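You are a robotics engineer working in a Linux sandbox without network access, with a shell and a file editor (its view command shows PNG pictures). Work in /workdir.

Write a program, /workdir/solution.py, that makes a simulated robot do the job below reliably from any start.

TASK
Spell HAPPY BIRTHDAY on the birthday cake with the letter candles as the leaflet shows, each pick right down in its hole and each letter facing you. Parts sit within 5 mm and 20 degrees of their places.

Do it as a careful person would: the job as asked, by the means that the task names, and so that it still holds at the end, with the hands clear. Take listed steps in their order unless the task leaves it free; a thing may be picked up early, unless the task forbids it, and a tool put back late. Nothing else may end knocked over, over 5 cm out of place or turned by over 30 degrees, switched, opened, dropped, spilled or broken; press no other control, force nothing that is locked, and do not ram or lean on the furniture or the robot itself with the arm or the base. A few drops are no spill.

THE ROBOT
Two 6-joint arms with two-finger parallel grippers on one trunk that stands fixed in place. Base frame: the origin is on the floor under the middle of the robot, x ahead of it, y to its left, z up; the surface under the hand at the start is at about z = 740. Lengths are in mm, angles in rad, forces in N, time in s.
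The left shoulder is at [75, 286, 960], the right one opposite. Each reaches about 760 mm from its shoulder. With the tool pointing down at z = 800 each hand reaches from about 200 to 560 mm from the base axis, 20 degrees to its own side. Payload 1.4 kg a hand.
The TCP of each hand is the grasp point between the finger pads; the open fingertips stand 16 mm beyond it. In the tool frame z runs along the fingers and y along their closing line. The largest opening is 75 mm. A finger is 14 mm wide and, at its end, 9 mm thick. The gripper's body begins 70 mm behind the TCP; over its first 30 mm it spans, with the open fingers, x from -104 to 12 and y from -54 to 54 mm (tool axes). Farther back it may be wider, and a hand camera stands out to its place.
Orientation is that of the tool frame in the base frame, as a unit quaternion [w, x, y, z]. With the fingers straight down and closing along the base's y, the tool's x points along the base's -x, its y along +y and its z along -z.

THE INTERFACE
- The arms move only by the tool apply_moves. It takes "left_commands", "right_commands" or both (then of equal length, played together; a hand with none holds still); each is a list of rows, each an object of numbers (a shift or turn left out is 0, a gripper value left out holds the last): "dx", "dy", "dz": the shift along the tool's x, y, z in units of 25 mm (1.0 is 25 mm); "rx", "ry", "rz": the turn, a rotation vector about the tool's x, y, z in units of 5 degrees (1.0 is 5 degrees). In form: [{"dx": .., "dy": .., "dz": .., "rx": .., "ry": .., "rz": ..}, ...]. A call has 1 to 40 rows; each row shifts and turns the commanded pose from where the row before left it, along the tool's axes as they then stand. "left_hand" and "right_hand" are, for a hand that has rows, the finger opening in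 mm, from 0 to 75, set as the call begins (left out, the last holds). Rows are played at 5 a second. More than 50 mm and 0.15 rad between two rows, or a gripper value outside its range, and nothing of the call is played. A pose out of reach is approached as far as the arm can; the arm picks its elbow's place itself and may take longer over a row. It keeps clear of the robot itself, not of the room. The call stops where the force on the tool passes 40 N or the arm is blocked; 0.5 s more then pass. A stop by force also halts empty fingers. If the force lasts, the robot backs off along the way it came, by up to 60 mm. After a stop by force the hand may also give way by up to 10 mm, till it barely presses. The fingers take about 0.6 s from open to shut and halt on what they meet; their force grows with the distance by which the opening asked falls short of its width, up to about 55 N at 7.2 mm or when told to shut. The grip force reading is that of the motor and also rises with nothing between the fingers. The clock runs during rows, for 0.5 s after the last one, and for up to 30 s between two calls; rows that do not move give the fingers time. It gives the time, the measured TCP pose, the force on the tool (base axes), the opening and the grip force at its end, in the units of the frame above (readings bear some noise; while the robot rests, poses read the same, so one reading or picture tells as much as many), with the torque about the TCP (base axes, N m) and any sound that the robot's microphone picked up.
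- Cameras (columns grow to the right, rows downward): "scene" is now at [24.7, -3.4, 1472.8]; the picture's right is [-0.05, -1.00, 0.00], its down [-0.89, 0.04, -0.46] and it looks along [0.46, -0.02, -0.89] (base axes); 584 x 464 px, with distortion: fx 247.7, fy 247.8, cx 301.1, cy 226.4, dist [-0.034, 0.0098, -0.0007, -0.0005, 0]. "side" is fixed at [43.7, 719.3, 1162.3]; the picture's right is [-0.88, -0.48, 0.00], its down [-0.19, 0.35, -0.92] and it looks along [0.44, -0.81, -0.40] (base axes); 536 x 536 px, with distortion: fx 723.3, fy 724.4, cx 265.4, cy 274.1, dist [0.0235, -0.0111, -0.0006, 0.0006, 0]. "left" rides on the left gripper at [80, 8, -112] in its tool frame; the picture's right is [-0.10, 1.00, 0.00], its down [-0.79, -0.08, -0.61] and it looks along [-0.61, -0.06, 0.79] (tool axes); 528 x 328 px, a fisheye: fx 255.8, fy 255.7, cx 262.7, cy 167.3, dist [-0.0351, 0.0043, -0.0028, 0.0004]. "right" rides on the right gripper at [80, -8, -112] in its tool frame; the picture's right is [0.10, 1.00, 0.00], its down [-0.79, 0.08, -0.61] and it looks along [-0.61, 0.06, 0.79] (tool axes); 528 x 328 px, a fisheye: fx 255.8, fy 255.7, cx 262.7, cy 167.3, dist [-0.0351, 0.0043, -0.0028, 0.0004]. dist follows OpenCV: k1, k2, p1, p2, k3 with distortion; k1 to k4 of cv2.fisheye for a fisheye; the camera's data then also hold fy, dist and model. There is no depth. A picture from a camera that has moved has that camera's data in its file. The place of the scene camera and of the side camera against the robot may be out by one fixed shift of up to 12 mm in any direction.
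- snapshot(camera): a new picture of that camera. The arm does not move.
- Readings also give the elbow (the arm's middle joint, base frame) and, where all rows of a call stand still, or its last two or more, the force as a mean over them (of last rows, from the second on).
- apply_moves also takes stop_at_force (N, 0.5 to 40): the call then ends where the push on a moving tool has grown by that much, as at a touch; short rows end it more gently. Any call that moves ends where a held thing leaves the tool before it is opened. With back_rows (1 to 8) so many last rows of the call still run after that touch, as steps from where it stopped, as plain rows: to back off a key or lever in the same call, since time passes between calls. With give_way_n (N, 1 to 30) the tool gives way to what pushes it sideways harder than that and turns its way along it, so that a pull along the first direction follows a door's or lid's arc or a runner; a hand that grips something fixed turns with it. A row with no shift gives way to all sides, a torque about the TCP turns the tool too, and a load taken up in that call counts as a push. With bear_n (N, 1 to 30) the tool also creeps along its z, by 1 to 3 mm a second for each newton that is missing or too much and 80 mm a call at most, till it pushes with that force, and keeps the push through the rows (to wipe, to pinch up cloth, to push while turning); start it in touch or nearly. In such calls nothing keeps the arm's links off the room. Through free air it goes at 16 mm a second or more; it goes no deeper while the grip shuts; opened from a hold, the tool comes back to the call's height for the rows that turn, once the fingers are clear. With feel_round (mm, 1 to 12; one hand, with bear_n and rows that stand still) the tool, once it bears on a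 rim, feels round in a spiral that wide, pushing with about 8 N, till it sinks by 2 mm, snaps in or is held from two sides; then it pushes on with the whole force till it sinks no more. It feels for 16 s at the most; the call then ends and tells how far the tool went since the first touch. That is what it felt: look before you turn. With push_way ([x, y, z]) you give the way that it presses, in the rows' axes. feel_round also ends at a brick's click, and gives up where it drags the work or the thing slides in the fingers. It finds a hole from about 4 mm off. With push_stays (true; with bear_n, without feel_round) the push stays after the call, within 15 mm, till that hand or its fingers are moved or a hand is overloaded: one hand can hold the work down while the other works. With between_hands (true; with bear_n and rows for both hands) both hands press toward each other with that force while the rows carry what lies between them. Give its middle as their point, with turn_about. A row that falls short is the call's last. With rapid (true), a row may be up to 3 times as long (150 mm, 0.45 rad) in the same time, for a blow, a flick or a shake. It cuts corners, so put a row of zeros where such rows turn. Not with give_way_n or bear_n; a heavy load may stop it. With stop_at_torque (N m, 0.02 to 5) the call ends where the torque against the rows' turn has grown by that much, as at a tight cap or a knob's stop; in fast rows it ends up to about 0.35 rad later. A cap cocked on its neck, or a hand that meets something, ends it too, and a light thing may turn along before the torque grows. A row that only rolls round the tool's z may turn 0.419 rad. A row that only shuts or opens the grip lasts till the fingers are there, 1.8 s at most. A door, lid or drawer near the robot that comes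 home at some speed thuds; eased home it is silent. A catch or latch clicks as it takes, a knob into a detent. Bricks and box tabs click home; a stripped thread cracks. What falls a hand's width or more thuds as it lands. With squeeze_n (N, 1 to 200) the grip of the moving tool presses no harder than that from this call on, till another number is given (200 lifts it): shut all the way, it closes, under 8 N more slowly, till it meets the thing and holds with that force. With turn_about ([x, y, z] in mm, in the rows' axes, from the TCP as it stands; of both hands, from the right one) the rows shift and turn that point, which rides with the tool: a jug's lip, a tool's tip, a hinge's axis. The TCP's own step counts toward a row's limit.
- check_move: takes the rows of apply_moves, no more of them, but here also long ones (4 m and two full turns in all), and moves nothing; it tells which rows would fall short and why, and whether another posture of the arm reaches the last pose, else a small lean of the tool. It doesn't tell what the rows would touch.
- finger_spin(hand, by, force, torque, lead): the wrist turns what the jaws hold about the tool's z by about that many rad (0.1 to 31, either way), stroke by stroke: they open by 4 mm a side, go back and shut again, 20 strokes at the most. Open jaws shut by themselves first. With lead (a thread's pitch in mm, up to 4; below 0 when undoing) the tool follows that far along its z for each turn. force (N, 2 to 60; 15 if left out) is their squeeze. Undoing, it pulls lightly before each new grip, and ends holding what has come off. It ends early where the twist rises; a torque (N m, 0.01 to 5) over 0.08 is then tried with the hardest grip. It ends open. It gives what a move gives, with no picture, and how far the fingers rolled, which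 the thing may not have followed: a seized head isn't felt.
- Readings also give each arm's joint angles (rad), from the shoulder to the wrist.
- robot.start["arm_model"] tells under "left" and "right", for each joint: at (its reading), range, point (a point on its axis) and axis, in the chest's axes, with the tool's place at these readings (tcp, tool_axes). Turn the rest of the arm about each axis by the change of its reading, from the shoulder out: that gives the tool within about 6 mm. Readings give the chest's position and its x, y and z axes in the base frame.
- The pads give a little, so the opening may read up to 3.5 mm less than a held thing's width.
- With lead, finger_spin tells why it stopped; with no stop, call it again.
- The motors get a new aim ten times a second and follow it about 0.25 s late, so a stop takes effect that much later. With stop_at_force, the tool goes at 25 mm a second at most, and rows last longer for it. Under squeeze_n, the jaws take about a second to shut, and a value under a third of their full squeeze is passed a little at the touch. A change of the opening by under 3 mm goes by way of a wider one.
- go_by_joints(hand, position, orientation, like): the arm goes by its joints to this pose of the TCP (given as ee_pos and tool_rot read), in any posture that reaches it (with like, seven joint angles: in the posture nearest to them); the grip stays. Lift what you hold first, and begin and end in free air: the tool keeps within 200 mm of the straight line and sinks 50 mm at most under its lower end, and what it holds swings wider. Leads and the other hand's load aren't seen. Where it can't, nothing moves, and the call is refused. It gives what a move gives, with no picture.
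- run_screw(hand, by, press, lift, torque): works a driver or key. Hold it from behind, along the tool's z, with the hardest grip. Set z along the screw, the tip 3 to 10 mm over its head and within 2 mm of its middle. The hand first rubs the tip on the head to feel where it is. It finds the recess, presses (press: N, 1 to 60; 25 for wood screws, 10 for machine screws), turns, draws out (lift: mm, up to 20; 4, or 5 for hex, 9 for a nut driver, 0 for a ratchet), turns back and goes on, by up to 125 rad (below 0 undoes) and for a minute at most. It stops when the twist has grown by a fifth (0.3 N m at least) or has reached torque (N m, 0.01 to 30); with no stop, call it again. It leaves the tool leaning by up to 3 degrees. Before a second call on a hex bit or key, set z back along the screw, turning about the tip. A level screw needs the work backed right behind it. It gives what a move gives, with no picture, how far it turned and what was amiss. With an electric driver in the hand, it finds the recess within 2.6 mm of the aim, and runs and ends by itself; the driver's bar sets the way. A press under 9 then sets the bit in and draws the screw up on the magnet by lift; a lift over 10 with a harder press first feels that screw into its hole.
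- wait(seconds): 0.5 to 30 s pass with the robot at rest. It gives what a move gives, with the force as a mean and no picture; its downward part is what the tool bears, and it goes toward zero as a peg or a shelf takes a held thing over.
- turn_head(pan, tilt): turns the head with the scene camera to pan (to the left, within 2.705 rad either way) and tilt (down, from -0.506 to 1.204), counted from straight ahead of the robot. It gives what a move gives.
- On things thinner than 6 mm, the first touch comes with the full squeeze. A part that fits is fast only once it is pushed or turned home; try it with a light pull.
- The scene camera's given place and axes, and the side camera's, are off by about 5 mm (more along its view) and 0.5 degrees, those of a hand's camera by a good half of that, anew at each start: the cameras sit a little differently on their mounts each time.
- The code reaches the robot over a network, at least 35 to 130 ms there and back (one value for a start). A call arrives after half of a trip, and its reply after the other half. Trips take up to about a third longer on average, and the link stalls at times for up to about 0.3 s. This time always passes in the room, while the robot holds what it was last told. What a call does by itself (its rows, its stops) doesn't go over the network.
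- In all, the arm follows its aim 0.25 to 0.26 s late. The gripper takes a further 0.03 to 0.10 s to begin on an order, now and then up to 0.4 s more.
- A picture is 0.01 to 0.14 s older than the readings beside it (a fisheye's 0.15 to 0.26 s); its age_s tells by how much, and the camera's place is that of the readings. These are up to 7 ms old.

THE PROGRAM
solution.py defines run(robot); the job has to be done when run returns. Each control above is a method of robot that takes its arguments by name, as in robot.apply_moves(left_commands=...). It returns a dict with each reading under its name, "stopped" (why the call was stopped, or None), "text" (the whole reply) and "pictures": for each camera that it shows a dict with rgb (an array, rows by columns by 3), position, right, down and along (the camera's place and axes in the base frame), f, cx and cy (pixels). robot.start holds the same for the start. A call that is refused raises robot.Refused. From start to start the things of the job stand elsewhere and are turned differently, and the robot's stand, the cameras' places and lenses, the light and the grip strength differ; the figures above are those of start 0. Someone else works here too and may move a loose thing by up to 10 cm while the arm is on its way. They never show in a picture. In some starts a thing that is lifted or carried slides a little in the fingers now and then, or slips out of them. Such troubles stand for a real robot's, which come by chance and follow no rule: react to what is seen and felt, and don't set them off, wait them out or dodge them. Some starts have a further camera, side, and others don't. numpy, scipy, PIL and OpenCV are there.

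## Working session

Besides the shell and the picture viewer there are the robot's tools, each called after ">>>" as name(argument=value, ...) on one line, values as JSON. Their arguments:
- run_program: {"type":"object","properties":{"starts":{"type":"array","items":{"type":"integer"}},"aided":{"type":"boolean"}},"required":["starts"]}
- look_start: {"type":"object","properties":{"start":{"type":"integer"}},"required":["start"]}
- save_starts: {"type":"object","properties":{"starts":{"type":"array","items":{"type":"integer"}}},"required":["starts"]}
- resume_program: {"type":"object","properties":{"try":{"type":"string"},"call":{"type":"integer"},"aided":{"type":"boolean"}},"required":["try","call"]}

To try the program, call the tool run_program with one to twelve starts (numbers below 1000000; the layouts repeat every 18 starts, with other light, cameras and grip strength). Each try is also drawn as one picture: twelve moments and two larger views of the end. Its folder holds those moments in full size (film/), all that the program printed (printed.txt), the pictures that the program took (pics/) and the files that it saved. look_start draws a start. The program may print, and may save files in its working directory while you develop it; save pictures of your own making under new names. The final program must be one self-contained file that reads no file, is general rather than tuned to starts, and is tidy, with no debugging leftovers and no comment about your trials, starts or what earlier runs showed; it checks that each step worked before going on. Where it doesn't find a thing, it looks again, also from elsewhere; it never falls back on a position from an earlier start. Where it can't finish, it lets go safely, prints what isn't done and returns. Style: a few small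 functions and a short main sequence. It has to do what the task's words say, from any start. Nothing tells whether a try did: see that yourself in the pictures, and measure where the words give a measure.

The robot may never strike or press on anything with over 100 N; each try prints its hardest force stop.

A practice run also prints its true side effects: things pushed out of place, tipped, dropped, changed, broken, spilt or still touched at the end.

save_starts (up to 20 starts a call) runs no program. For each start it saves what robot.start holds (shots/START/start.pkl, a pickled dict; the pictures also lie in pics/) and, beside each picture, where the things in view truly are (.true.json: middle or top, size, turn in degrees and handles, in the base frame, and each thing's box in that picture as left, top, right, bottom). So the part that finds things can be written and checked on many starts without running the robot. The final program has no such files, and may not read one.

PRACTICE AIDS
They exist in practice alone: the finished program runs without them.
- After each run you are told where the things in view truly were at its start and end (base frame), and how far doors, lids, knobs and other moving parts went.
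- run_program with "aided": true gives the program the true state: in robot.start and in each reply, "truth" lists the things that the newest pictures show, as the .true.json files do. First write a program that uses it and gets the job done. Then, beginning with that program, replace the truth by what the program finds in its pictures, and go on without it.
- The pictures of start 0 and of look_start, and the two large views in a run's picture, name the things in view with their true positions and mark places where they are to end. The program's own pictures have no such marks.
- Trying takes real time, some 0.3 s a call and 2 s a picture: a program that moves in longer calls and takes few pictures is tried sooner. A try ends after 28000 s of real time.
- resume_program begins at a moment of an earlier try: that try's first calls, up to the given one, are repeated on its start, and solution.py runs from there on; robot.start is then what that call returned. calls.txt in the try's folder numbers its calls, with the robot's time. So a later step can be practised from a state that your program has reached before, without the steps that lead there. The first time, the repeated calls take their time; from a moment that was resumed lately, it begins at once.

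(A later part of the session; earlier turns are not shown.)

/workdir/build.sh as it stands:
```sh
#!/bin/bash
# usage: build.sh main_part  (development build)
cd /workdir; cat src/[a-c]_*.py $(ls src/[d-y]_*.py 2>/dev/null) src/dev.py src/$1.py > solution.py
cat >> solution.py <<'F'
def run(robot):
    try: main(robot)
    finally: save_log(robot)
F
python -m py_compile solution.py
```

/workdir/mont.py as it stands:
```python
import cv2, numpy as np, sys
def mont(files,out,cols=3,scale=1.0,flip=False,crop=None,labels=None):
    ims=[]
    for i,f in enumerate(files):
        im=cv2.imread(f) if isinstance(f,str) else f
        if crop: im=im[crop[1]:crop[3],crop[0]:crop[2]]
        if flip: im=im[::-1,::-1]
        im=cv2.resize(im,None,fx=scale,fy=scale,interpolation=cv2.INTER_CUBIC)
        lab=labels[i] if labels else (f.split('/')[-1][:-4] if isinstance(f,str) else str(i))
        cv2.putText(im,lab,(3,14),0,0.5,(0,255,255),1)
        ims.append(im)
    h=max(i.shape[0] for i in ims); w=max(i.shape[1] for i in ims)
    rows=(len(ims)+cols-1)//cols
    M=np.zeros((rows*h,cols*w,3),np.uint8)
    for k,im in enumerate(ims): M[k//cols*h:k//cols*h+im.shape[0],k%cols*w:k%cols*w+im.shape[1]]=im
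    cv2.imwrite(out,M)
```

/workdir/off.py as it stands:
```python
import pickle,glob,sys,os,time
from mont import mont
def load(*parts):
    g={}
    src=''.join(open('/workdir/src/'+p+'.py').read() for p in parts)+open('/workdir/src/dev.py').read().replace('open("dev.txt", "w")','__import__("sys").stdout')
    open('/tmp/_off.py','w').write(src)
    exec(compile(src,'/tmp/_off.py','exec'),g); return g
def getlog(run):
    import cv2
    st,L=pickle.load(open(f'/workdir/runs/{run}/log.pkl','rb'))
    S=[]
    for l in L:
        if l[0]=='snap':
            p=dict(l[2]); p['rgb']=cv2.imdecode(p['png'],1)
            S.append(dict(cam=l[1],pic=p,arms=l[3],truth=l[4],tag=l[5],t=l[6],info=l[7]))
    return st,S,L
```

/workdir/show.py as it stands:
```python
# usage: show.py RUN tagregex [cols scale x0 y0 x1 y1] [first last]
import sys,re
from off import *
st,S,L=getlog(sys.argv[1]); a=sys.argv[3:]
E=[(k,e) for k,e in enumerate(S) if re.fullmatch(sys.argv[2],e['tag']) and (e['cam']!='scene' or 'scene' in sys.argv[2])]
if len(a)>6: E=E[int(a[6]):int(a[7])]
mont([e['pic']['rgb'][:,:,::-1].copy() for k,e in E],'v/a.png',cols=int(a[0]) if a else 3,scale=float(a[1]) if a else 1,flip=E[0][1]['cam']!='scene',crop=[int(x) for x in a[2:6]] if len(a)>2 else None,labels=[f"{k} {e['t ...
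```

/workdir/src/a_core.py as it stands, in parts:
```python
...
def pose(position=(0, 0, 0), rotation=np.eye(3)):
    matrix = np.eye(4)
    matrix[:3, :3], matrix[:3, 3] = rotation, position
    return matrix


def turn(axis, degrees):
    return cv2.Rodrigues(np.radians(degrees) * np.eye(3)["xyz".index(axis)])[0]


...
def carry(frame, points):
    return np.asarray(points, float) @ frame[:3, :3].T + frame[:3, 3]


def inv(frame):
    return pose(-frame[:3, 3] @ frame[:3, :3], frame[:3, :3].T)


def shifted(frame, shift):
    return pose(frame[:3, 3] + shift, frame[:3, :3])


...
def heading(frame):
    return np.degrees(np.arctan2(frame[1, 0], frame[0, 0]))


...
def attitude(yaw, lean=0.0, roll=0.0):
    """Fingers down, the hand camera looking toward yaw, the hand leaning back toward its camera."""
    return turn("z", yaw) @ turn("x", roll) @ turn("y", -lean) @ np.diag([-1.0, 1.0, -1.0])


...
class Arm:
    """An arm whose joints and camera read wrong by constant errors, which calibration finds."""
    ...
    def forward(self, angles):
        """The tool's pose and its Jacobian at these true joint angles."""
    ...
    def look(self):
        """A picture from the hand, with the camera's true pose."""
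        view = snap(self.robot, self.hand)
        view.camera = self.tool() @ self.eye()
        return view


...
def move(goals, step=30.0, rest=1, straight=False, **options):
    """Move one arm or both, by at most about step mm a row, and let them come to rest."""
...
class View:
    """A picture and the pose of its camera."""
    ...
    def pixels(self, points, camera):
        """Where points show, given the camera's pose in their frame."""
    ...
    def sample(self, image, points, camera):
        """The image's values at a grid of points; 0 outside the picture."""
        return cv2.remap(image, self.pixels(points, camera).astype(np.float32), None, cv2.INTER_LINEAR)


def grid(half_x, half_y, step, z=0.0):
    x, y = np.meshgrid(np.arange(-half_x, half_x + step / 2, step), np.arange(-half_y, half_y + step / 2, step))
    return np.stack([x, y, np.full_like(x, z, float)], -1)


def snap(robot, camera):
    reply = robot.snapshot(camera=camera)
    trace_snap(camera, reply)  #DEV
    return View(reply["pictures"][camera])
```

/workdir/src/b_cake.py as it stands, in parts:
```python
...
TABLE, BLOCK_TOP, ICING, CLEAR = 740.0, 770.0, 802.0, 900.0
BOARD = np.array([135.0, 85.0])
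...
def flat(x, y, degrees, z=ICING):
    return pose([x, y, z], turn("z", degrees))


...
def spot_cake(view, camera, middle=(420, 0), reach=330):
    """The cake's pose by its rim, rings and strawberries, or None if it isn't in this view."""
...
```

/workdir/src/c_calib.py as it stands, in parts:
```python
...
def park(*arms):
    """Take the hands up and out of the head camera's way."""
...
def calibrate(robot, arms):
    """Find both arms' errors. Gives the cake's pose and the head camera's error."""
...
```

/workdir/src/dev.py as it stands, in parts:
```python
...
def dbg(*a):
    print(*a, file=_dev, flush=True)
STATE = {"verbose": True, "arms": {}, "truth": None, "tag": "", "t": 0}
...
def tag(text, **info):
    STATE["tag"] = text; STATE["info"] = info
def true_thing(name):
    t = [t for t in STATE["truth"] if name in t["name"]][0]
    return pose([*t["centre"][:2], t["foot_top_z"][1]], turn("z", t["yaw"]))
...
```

View /workdir/v/a.png

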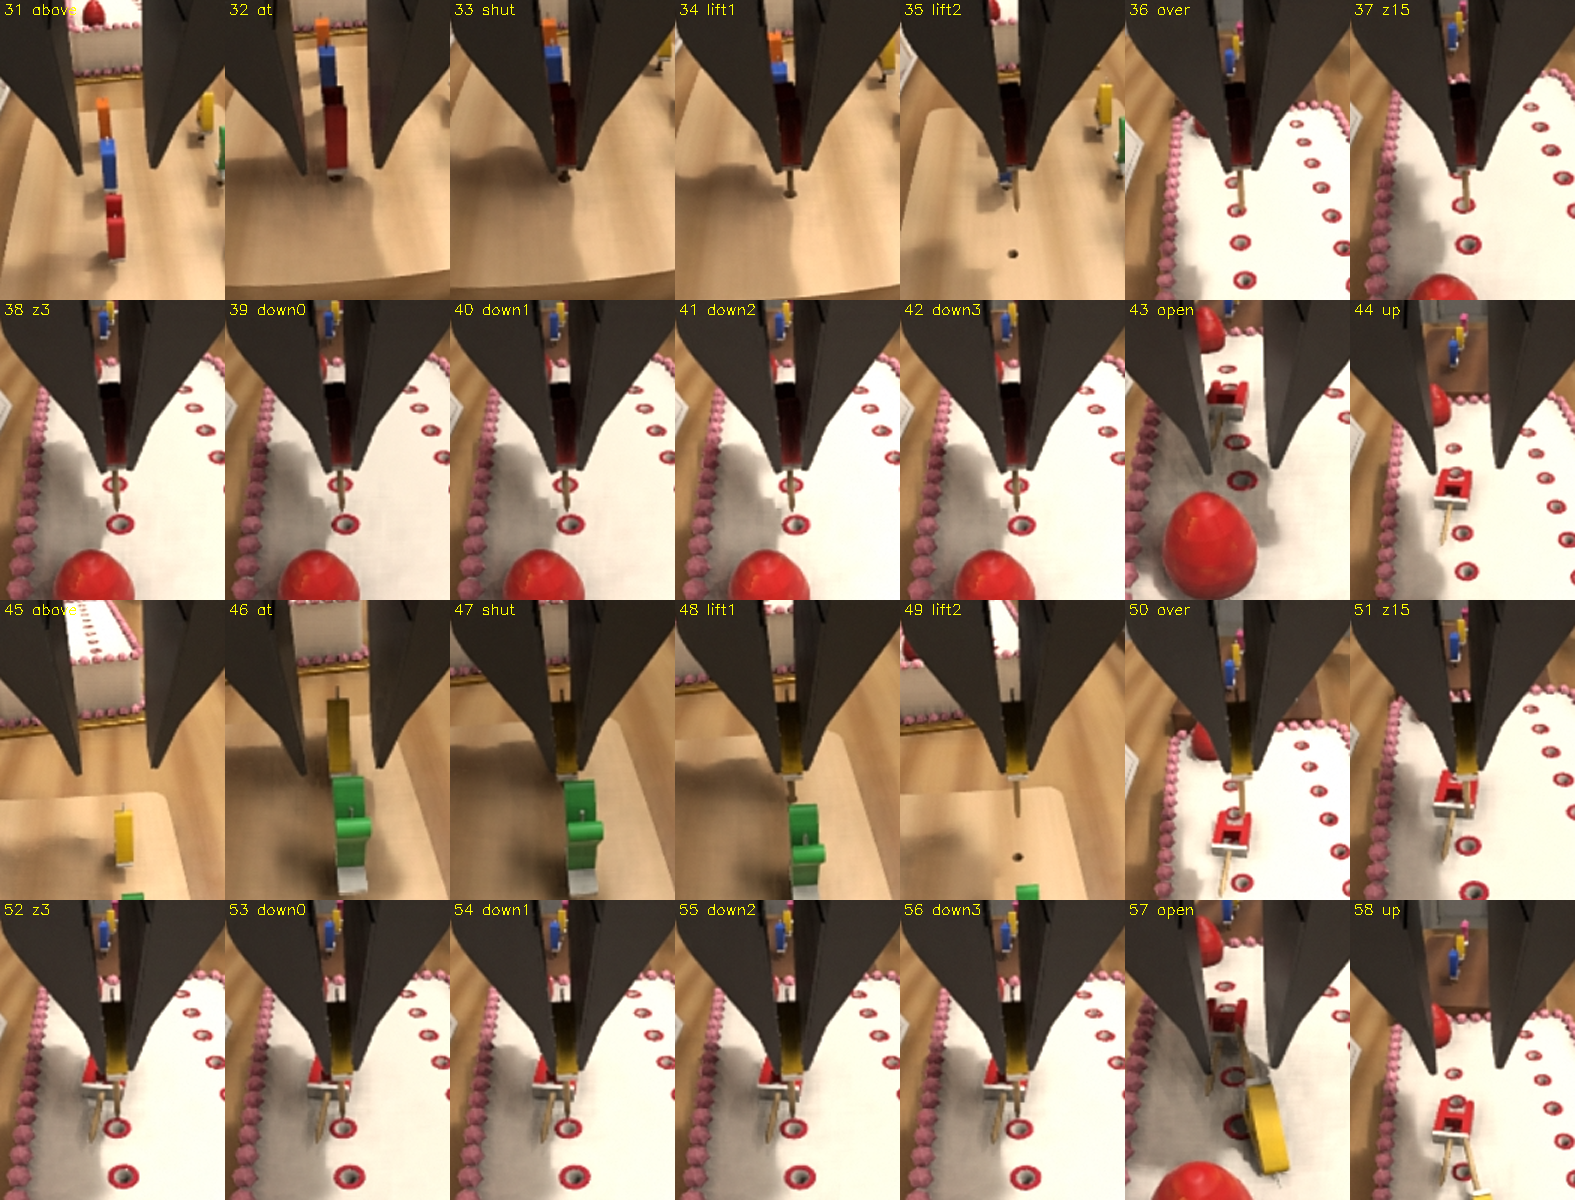

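```bash
cd /workdir && python show.py 007_start16 'face' 5 1.6 165 120 365 328
```

```text
(no output)
```

View /workdir/v/a.png

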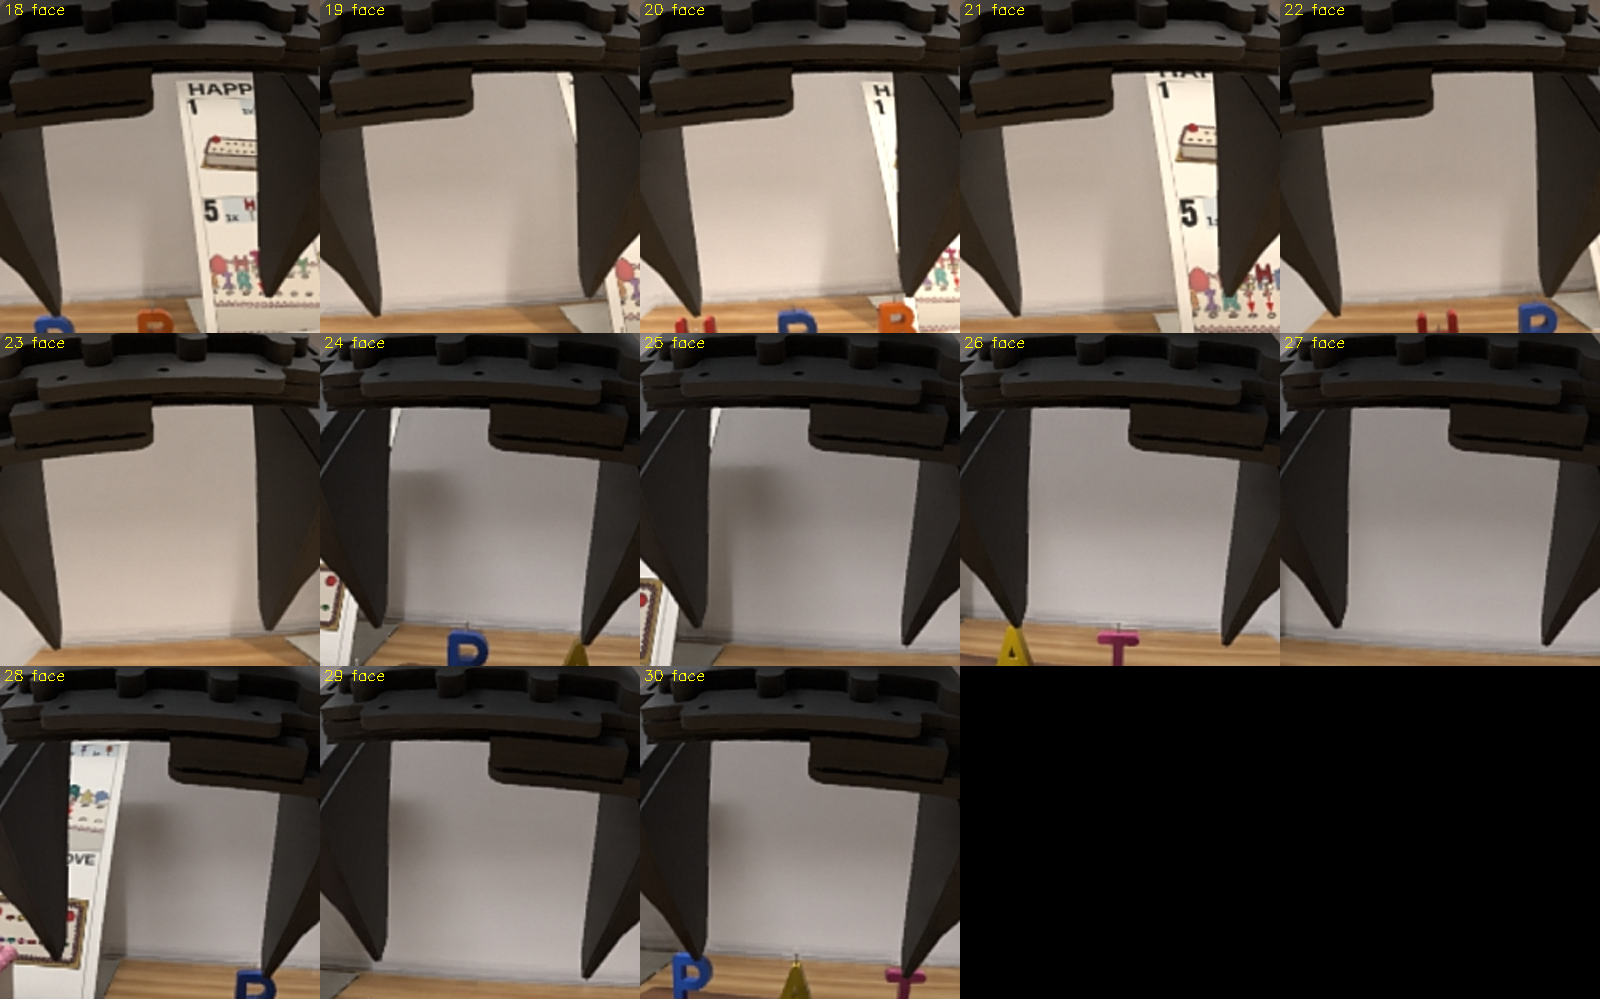

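```bash
cd /workdir && cat > /tmp/t.py <<'E'
import sys; sys.path.insert(0,'/workdir')
from off import *
globals().update(load('a_core','b_cake'))
st,S,L=getlog('007_start16'); ims=[]; lab=[]
for e in S:
    if e['tag']!='face': continue
    v=View(e['pic']); a=e['arms'][e['cam']]; cam=a['tool']@a['eye']; t=e['info']['thing']
    F=flat(*t['centre'][:2],t['yaw'],750)
    U,W=np.meshgrid(np.arange(-24,24,1/6),np.arange(68,8,-1/6))
    P=carry(F,np.stack([U,U*0-4,W],-1))
    im=cv2.remap(v.rgb,v.pixels(P,cam).astype(np.float32),None,cv2.INTER_CUBIC)[:,:,::-1].copy()
    im=np.clip(im*1.3,0,255).astype(np.uint8)
    for z in range(10,68,10): cv2.line(im,(0,(68-z)*6),(8,(68-z)*6),(255,255,255))
    ims.append(im); lab.append(t['name'][:6]+str(cam[:3,3].round()-F[:3,3]))
mont(ims,'v/a.png',cols=5,labels=lab)
E
python /tmp/t.py
```

```text
(no output)
```

View /workdir/v/a.png

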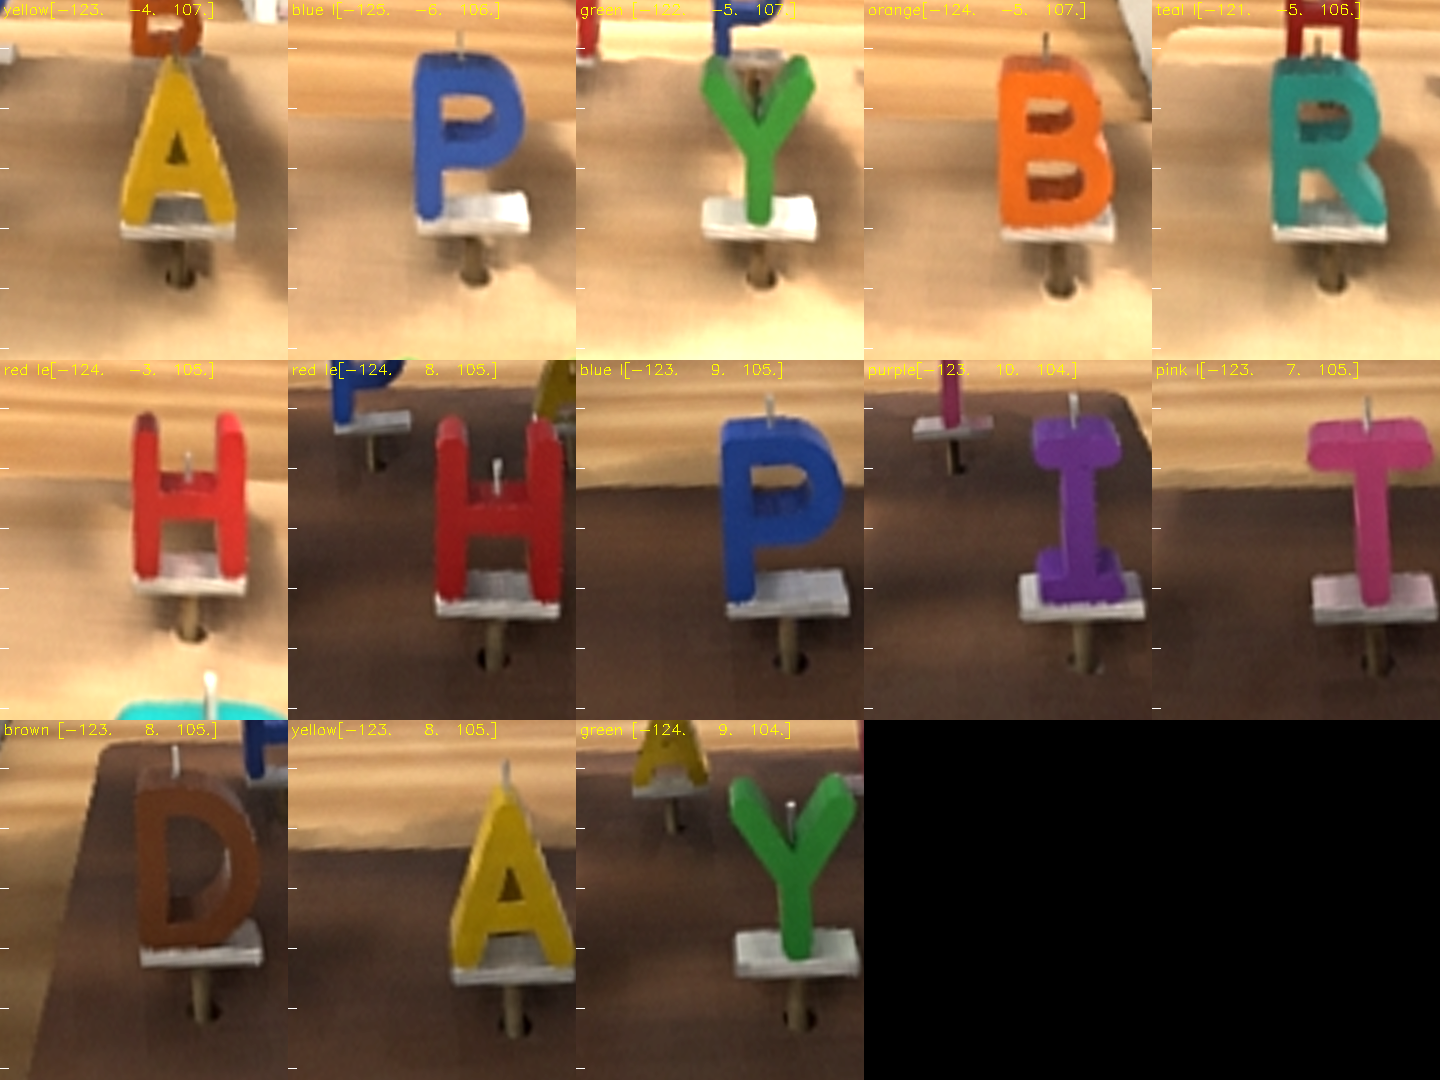

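```bash
cd /workdir
cat > src/exp4.py <<'E'
def main(robot):
    arms=L,R=[Arm(robot,h) for h in ('left','right')]
    park(*arms); tag('calib')
    cake,fix=calibrate(robot,arms)
    def tool(arm,gap,z,roll):
        rot=turn('z',90)@attitude(0,0,-arm.side*roll)
        return pose([-arm.side*(135+9+gap),0,z-ICING],rot)@pose([0,0,-16])
    def see(name):
        tag(name)
        for a in arms: a.look()
        v=snap(robot,'scene'); c=fix@spot_cake(v,v.camera); dbg(name,c[:2,3],heading(c),[(inv(c)@a.tool()@pose([0,0,16]))[:3,3] for a in arms]); return c
    roll=12
    move({a:cake@tool(a,10,850,roll) for a in arms},opening=0,squeeze_n=10)
    move({a:cake@tool(a,10,741,roll) for a in arms},straight=True,step=15); see('down')
    move({a:cake@tool(a,-12,741,roll) for a in arms},straight=True,step=5); see('squeeze')
    c1=shifted(cake,[-60,20,0])
    move({a:c1@tool(a,-12,741,roll) for a in arms},straight=True,step=8); see('pulled')
    for k in (1,2,3):
        move({a:c1@flat(0,0,15*k,0)@tool(a,-12,741,roll) for a in arms},straight=True,step=8); c=see('turned')
    move({a:c@tool(a,12,745,roll) for a in arms},straight=True,step=8)
    move({a:c@tool(a,12,850,roll) for a in arms},straight=True)
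    park(*arms); see('end')
E
./build.sh exp4
```

```text
(no output)
```

>>> run_program(starts=[16], aided=true)

```text
start 16: the program ran to its end; ended at 126 s after 71 calls; force stops 0; side effects: none; picture: runs/008_start16/film.png
truly, at the start (base frame, mm): birthday cake middle [398.0, -52.0, 785.0], turned -83.0 degrees; red letter candle middle [371.0, -319.0, 779.0], turned -94.0 degrees; yellow letter candle middle [342.0, 255.0, 779.0], turned -88.0 degrees; blue letter candle middle [410.0, 309.0, 779.0], turned -88.0 degrees; blue letter candle middle [443.0, -296.0, 779.0], turned -94.0 degrees; green letter candle middle [340.0, 307.0, 779.0], turned -88.0 degrees; orange letter candle middle [413.0, 257.0, 779.0], turned -88.0 degrees; purple letter candle middle [364.0, -422.0, 779.0], turned -94.0 degrees; teal letter candle middle [339.0, 359.0, 779.0], turned -88.0 degrees; pink letter candle middle [436.0, -400.0, 779.0], turned -94.0 degrees; red letter candle middle [408.0, 361.0, 779.0], turned -88.0 degrees; brown letter candle middle [375.0, -266.0, 779.0], turned -94.0 degrees; yellow letter candle middle [439.0, -348.0, 779.0], turned -94.0 degrees; green letter candle middle [367.0, -370.0, 779.0], turned -94.0 degrees; dark candle block middle [420.0, -348.0, 755.0], turned -94.0 degrees; pale candle block middle [391.0, 308.0, 755.0], turned -88.0 degrees
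truly, at the end (base frame, mm): birthday cake middle [381.0, -19.0, 785.0], turned -68.0 degrees; red letter candle middle [371.0, -319.0, 779.0], turned -94.0 degrees; yellow letter candle middle [342.0, 255.0, 779.0], turned -88.0 degrees; blue letter candle middle [410.0, 309.0, 779.0], turned -88.0 degrees; blue letter candle middle [443.0, -296.0, 779.0], turned -94.0 degrees; green letter candle middle [340.0, 307.0, 779.0], turned -88.0 degrees; orange letter candle middle [413.0, 257.0, 779.0], turned -88.0 degrees; purple letter candle middle [364.0, -422.0, 779.0], turned -94.0 degrees; teal letter candle middle [339.0, 359.0, 779.0], turned -88.0 degrees; pink letter candle middle [436.0, -400.0, 779.0], turned -94.0 degrees; red letter candle middle [408.0, 361.0, 779.0], turned -88.0 degrees; brown letter candle middle [375.0, -266.0, 779.0], turned -94.0 degrees; yellow letter candle middle [439.0, -348.0, 779.0], turned -94.0 degrees; green letter candle middle [367.0, -370.0, 779.0], turned -94.0 degrees; dark candle block middle [420.0, -348.0, 755.0], turned -94.0 degrees; pale candle block middle [391.0, 308.0, 755.0], turned -88.0 degrees
```

```bash
cd /workdir && tail -27 runs/008_start16/dev.txt | cut -c1-200; python show.py 008_start16 'down|squeeze|pulled|turned' 4 1.3 115 0 415 290
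```

```text
    l 89.5 [375.5  93.6 758.1] err [ 1.  -0.8  2. ] [ 0.1 -0.1 -0.1] F [-2.5  2.   1.1] w 0.2 0.0 
    r 89.5 [ 409.6 -219.3  756.7] err [ 1.5 -0.5  0.9] [ 0.  -0.2  0. ] F [-0.6 -0.7  0.5] w 0.0 45.5 
down [391.4 -62.3] -83.93697007332638 [array([-153.4,    0.7,  -58.9]), array([154.7,   1.6, -60.2])]
    l 94.2 [376.6  81.9 757.3] err [-1.   9.7  1.1] [1.5 0.4 0. ] F [-0.3  3.3  1.8] w 0.2 0.1 
    r 94.2 [ 407.2 -205.7  756.7] err [ 1.6 -8.8  0.5] [-2.  -0.2  0.1] F [ 1.4 -2.4  1.4] w 0.0 45.8 
squeeze [391.4 -62.3] -83.93697007332638 [array([-142.1,    0.5,  -59.7]), array([141.4,   0.6, -60.3])]
    l 99.3 [336.8  93.6 757.1] err [19.2  1.6  0.6] [ 0.4 -3.8  0.5] F [3.8 0.4 1.1] w 0.2 0.1 
    r 99.3 [ 376.9 -193.   756.9] err [ 31.6 -16.3   1.3] [-3.2 -6.4 -0.8] F [ 5.2 -4.8  1.2] w 0.0 45.4 
pulled [373.7 -51.2] -85.93697007332638 [array([-143.8,  -25.3,  -59.8]), array([139.3,  -5.3, -60.1])]
    l 103.9 [299.9  95.  756.5] err [16.5 11.5  0.5] [ 2.9 -3.2  1.1] F [4.3 3.7 3. ] w 0.2 0.1 
    r 103.9 [ 383.2 -188.4  756.5] err [  3.9 -19.9  -0. ] [-3.8 -0.5 -2.8] F [-1.7 -6.1  1.2] w 0.0 45.3 
turned [367.8 -41.9] -80.43697007332638 [array([-143.6,  -42.5,  -60.5]), array([144.7,  -9.7, -60.6])]
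    l 108.5 [280.4  90.9 757.1] err [27.8 24.8  1. ] [ 6.2 -5.3  0.9] F [4.5 7.  5.5] w 0.2 0.1 ["left hand out of reach, approached as far as the arm can: row 6 (row 6: the arm would meet the robot's
    r 108.5 [ 416.4 -177.   756.7] err [  6.9 -25.3   0.3] [-4.2 -0.6 -3.3] F [-4.5 -7.   2.4] w 0.0 45.2 ["left hand out of reach, approached as far as the arm can: row 6 (row 6: the arm would meet t
turned [373.2 -30.3] -70.43697007332635 [array([-143.2,  -43.9,  -59.8]), array([150.5,  -9.6, -60.5])]
    l 112.1 [279.9  91.8 756.6] err [52.9 50.   1.1] [  6.6  -4.2 -14.1] F [5.2 8.9 6.3] w 0.2 0.1 ["left hand out of reach, approached as far as the arm can: row 1 (row 1: the arm would meet the robo
    r 112.1 [ 417.7 -176.1  756.7] err [-16.3 -49.3   0.5] [ -3.8  -0.7 -17.6] F [-3.4 -8.4  2.5] w 0.0 45.4 ["left hand out of reach, approached as far as the arm can: row 1 (row 1: the arm would mee
turned [373.2 -30.3] -70.43697007332635 [array([-144.3,  -44.1,  -60.3]), array([150.2,  -8. , -60.5])]
    l 116.9 [284.4  96.9 756.5] err [-34.8 -23.9  -3.4] [-6.4  7.5 -2.2] F [-3.1  0.5  3.6] w 0.2 0.0 
    r 116.9 [ 417.8 -167.2  757.6] err [-9.5 13.1 -3.3] [1.1 1.3 4. ] F [ 0.4 -2.8  0.7] w 0.0 45.6 
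    l 118.9 [302.5 105.6 853.4] err [-16.3 -15.1 -11.2] [-6.7  5.8 -2.4] F [-0.8 -0.2 -0.2] w 0.2 0.1 
    r 118.9 [ 420.  -161.8  859.4] err [-7.4 17.9 -5. ] [3.9 1.2 3.8] F [-0.9  0.1 -0.7] w 0.0 45.4 
    l 120.0 [307.3 108.7 889.6] err [-12.3 -11.5 -10.8] [-6.7  5.7 -2.4] F [-0.6  0.1  0. ] w 0.2 0.1 
    r 121.0 [ 419.2 -165.1  893.8] err [-7.5 15.2 -5.9] [3.9 1.2 3.8] F [-1.3  0.3 -1.9] w 0.0 45.0 
    l 125.6 [238.8 478.4 937.1] err [  9.4  -1.4 -43.2] [-6.6  5.3 -2. ] F [ 1.  -0.6 -0.3] w 0.2 0.1 
    r 125.6 [ 247.4 -480.6  954.7] err [ 17.7  -0.3 -25.4] [4.5 0.7 3.8] F [ 0.7 -0.4  0.1] w 0.0 45.4 
end [373.8 -27.7] -68.93697007332635 [array([-519.7,   53.7,  120. ]), array([ 375.9, -280.4,  137.5])]
```

View /workdir/v/a.png

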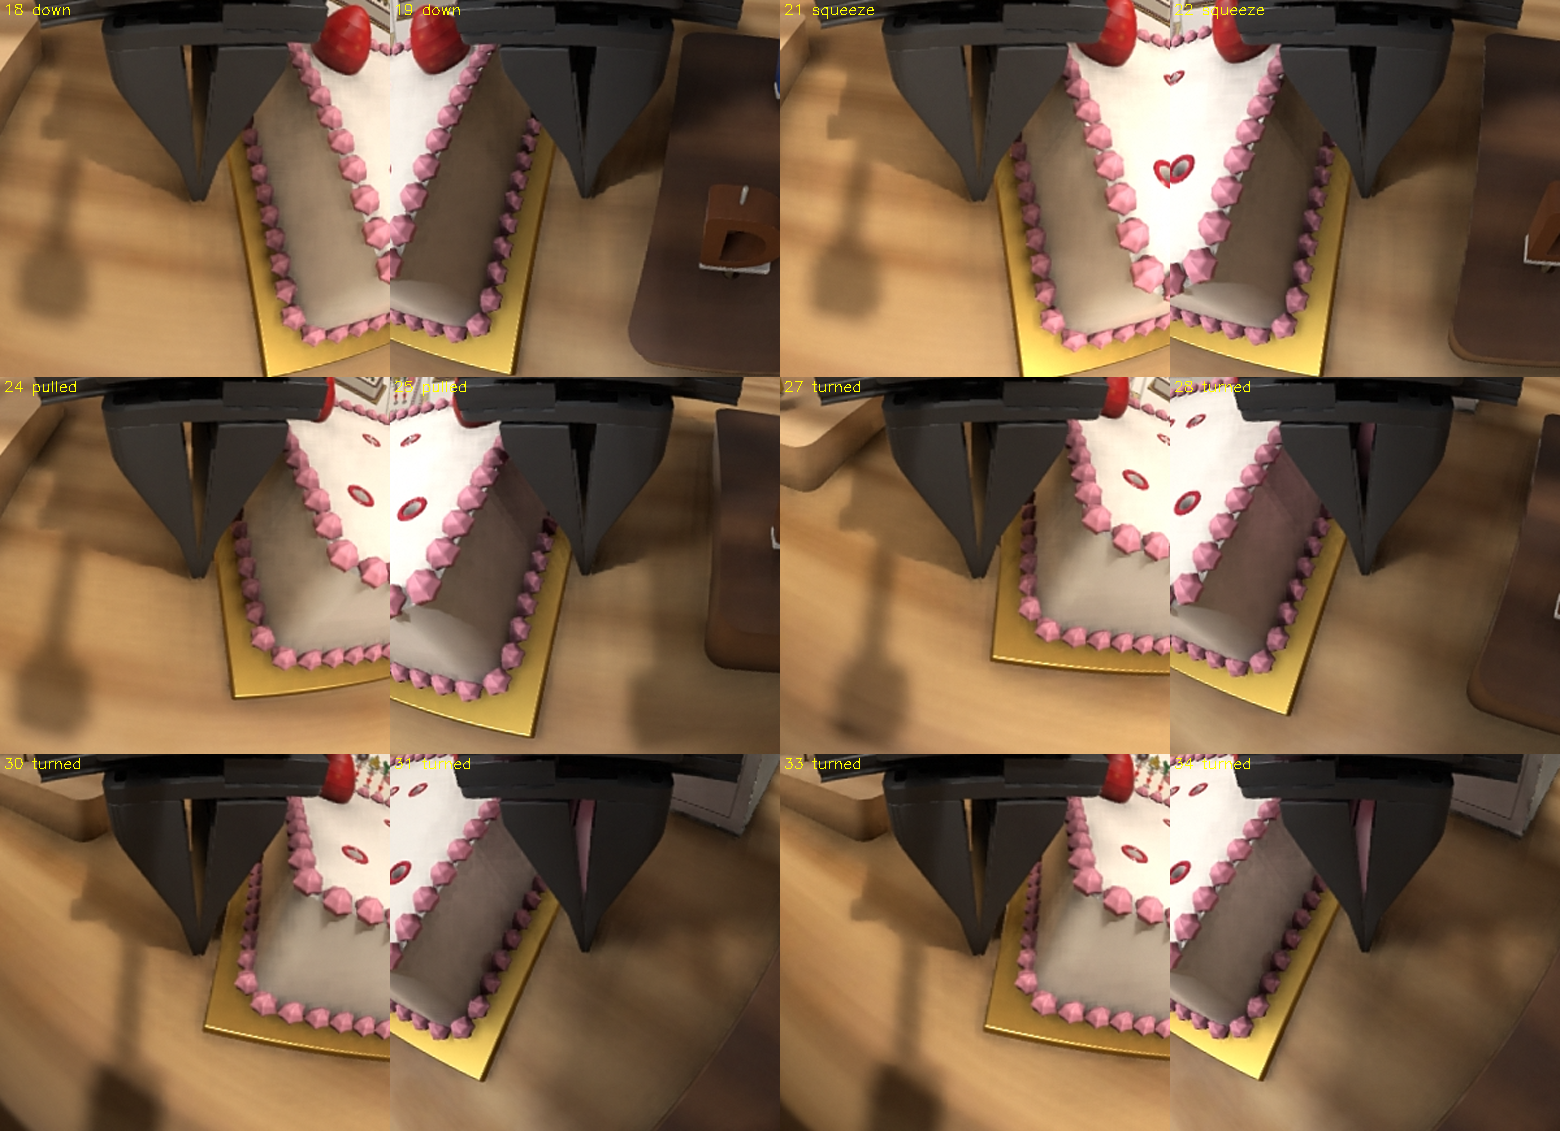

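```bash
cd /workdir && grep -m1 "out of reach" runs/008_start16/dev.txt | cut -c100-900; cat > /tmp/t.py <<'E'
import sys; sys.path.insert(0,'/workdir')
from off import *
globals().update(load('a_core','b_cake'))
np.set_printoptions(precision=2)
class Rb: pass
A=[];B=[]
for run in ('007_start16','008_start16'):
    st,S,L=getlog(run); rb=Rb(); rb.start=st; arms={h:Arm(rb,h) for h in ('left','right')}
    for l in L:
        if l[0]!='move': continue
        if l[4]: break
        a=l[3]; arm=arms[l[1]]; J=arm.forward(a['joints'])[1]
        A.append(np.linalg.inv(J.T)[:3]*(a['joints']-a['aim'])); B.append(a['force'])
A=np.vstack(A);B=np.concatenate(B); K=np.linalg.lstsq(A,B,rcond=None)[0]; print(K/1000,(A@K-B).std(),B.std())
import json
for s in range(18):
    T={}
    for f in glob.glob(f'shots/{s}/pics/*.true.json'):
        tr=json.load(open(f)); tr=tr if isinstance(tr,list) else tr['things']
        for t in tr:
            if 'letter' not in t['name']: T[t['name'][:4]]=(*map(int,t['centre'][:2]),int(t['yaw']))
    print(s,T)
E
python /tmp/t.py
```

```text
eft hand out of reach, approached as far as the arm can: row 6 (row 6: the arm would meet the robot's body; short by 3.0 mm and 0.017 rad)"]
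[ 54.26  43.09  19.9   10.12 -43.6   -9.29] 1.5226198351694582 1.96009168144763
0 {'birt': (384, -18, -19), 'dark': (437, -336, -80), 'pale': (404, 284, -83)}
1 {'birt': (484, -6, 69), 'dark': (503, -345, -84), 'pale': (462, 309, -106)}
2 {'birt': (471, 18, 79), 'pale': (494, 340, -81), 'dark': (556, -327, -88)}
3 {'birt': (451, -30, -25), 'dark': (455, -327, -98), 'pale': (466, 284, -60)}
4 {'birt': (443, -52, 72), 'pale': (443, 255, -92), 'dark': (465, -339, -84)}
5 {'birt': (472, 40, 173), 'pale': (434, 302, -107), 'dark': (582, -285, -87)}
6 {'birt': (321, 20, 164), 'dark': (324, -251, -108), 'pale': (253, 290, -66)}
7 {'birt': (389, -79, -26), 'dark': (506, -389, -94), 'pale': (416, 228, -69)}
8 {'birt': (452, -38, 85), 'pale': (456, 317, -66), 'dark': (495, -416, -122)}
9 {'birt': (406, 114, -137), 'pale': (392, 421, -89), 'dark': (468, -239, -90)}
10 {'birt': (518, -34, 159), 'pale': (526, 320, -86), 'dark': (564, -358, -86)}
11 {'birt': (504, 31, -173), 'pale': (517, 339, -104), 'dark': (564, -283, -112)}
12 {'birt': (380, 91, -92), 'pale': (418, 388, -62), 'dark': (494, -183, -96)}
13 {'birt': (346, 74, 161), 'dark': (421, -300, -53), 'pale': (304, 383, -107)}
14 {'birt': (350, 90, 35), 'dark': (380, -224, -85), 'pale': (452, 416, -99)}
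15 {'birt': (338, 78, -171), 'pale': (317, 375, -78), 'dark': (396, -283, -61)}
16 {'birt': (398, -52, -83), 'dark': (420, -348, -94), 'pale': (391, 308, -88)}
17 {'birt': (322, -96, -97), 'pale': (280, 202, -97), 'dark': (459, -477, -110)}
```

```bash
cd /workdir && cat > src/d_table.py <<'E'


# ---------------------------------------------------------------- the rest of the table, from the head camera

BLOCK = np.array([105.0, 80.0])


def corners(half):
    return np.array([[-1, -1, 0], [1, -1, 0], [1, 1, 0], [-1, 1, 0]]) * [*half, 0]


def outside(frame, half, points):
    """How far points lie outside a rectangle, seen from above; below 0 inside."""
    over = np.abs(carry(inv(frame), points)[..., :2]) - half
    return np.linalg.norm(np.maximum(over, 0), axis=-1) + np.minimum(over.max(-1), 0)


def spot_block(view, cake, side):
    """The pose of the candle block on one side of the cake, by its four edges."""
    step, found = 2.5, []
    for degrees in range(-150, -29, 2):
        frame = flat(430, 340 * side, degrees, BLOCK_TOP)
        plan = carry(frame, grid(340, 340, step))
        seen = cv2.GaussianBlur(view.sample(view.log, plan, view.camera), (0, 0), 0.8)
        score = 0
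        for axis, half, length in ((1, BLOCK[0], BLOCK[1]), (0, BLOCK[1], BLOCK[0])):
            slope = ndimage.uniform_filter1d(np.gradient(seen, axis=axis), int(1.7 * length / step), axis=1 - axis)
            edge = np.log(np.minimum(np.linalg.norm(slope, axis=2), 0.2) + 0.005)
            score = score + np.roll(edge, int(half / step), axis) + np.roll(edge, -int(half / step), axis)
        allowed = (outside(cake, BOARD, plan) > 70) & (side * (plan[..., 1] - cake[1, 3]) > 100)
        score[~allowed | (np.linalg.norm(plan - frame[:3, 3], axis=2) > 240)] = -np.inf
        at = np.unravel_index(score.argmax(), score.shape)
        found.append((score[at], flat(*plan[at][:2], degrees, BLOCK_TOP)))
    STATE["block"] = sorted([round(f[0], 1) for f in found])[::-1][:12:3]  #DEV
    return max(found, key=lambda fit: fit[0])[1]


def free_depth(view, cake, blocks):
    """Between which x the table is free round the cake: from its front edge to the leaflet's foot."""
    plan = carry(flat(*cake[:2, 3], 0, TABLE), grid(350, 180, 3))
    blue = view.log[..., 2] - view.log[..., 0]
    white = np.median(view.sample(blue, carry(cake, grid(100, 15, 5)), view.camera))
    foreign = view.sample(blue, plan, view.camera) > white - 0.3
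    eye = view.camera[:3, 3]
    for z in np.arange(TABLE, ICING + 30, 15):
        above = plan + (eye - plan) * (z - TABLE) / (eye[2] - TABLE)
        for frame, half in [(cake, BOARD)] + [(block, BLOCK) for block in blocks]:
            foreign &= outside(frame, half, above) > 6
    x = plan[ndimage.binary_opening(foreign, np.ones((4, 8))), 0]
    return x[x < cake[0, 3]].max(initial=plan[0, 0, 0]), x[x > cake[0, 3]].min(initial=plan[0, -1, 0])
E
cat > /tmp/t.py <<'E'
import sys; sys.path.insert(0,'/workdir')
from off import *
globals().update(load('a_core','b_cake','c_calib','d_table'))
import json
for s in (0,7,13,16):
    st,S,L=getlog(f'006_start{s}')
    e=S[0]; v=View(e['pic']); t0=time.time(); c=spot_cake(v,v.camera); STATE['truth']=e['truth']; T=true_thing('cake'); T[2,3]=ICING
    v.camera=T@inv(c)@v.camera; B=[]
    for side,n in ((1,'pale'),(-1,'dark')):
        b=spot_block(v,T,side); t=true_thing(n); B.append(b); print(s,n,b[:2,3]-t[:2,3],round(heading(b)-heading(t)),np.array(STATE['block']))
    print(np.array(free_depth(v,T,B)),time.time()-t0)
E
python /tmp/t.py
```

```text
0 pale [6.6 1.2] -1 [ -6.3  -7.   -8.6 -10.1]
0 dark [-0.5  2.2] 0 [-6.7 -7.5 -8.8 -9.1]
[199. 595.] 8.654545783996582
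7 pale [ 5.3 -2.9] -1 [-6.3 -6.8 -8.1 -9.7]
7 dark [ 0.7 -1.5] 0 [ -7.2  -8.1  -9.2 -10.4]
[198. 609.] 7.75709867477417
13 pale [-0.7 -4.1] 1 [-6.4 -6.7 -8.3 -9.2]
13 dark [ 4.8 -2.1] 1 [ -6.8  -7.8  -9.5 -10.1]
[197. 548.] 9.949278593063354
16 pale [2.5 3.2] 0 [-6.5 -6.9 -8.1 -9.6]
16 dark [ 1.2 -3.6] -2 [ -8.3  -8.6  -9.4 -10.4]
[192. 531.] 7.741986513137817
```

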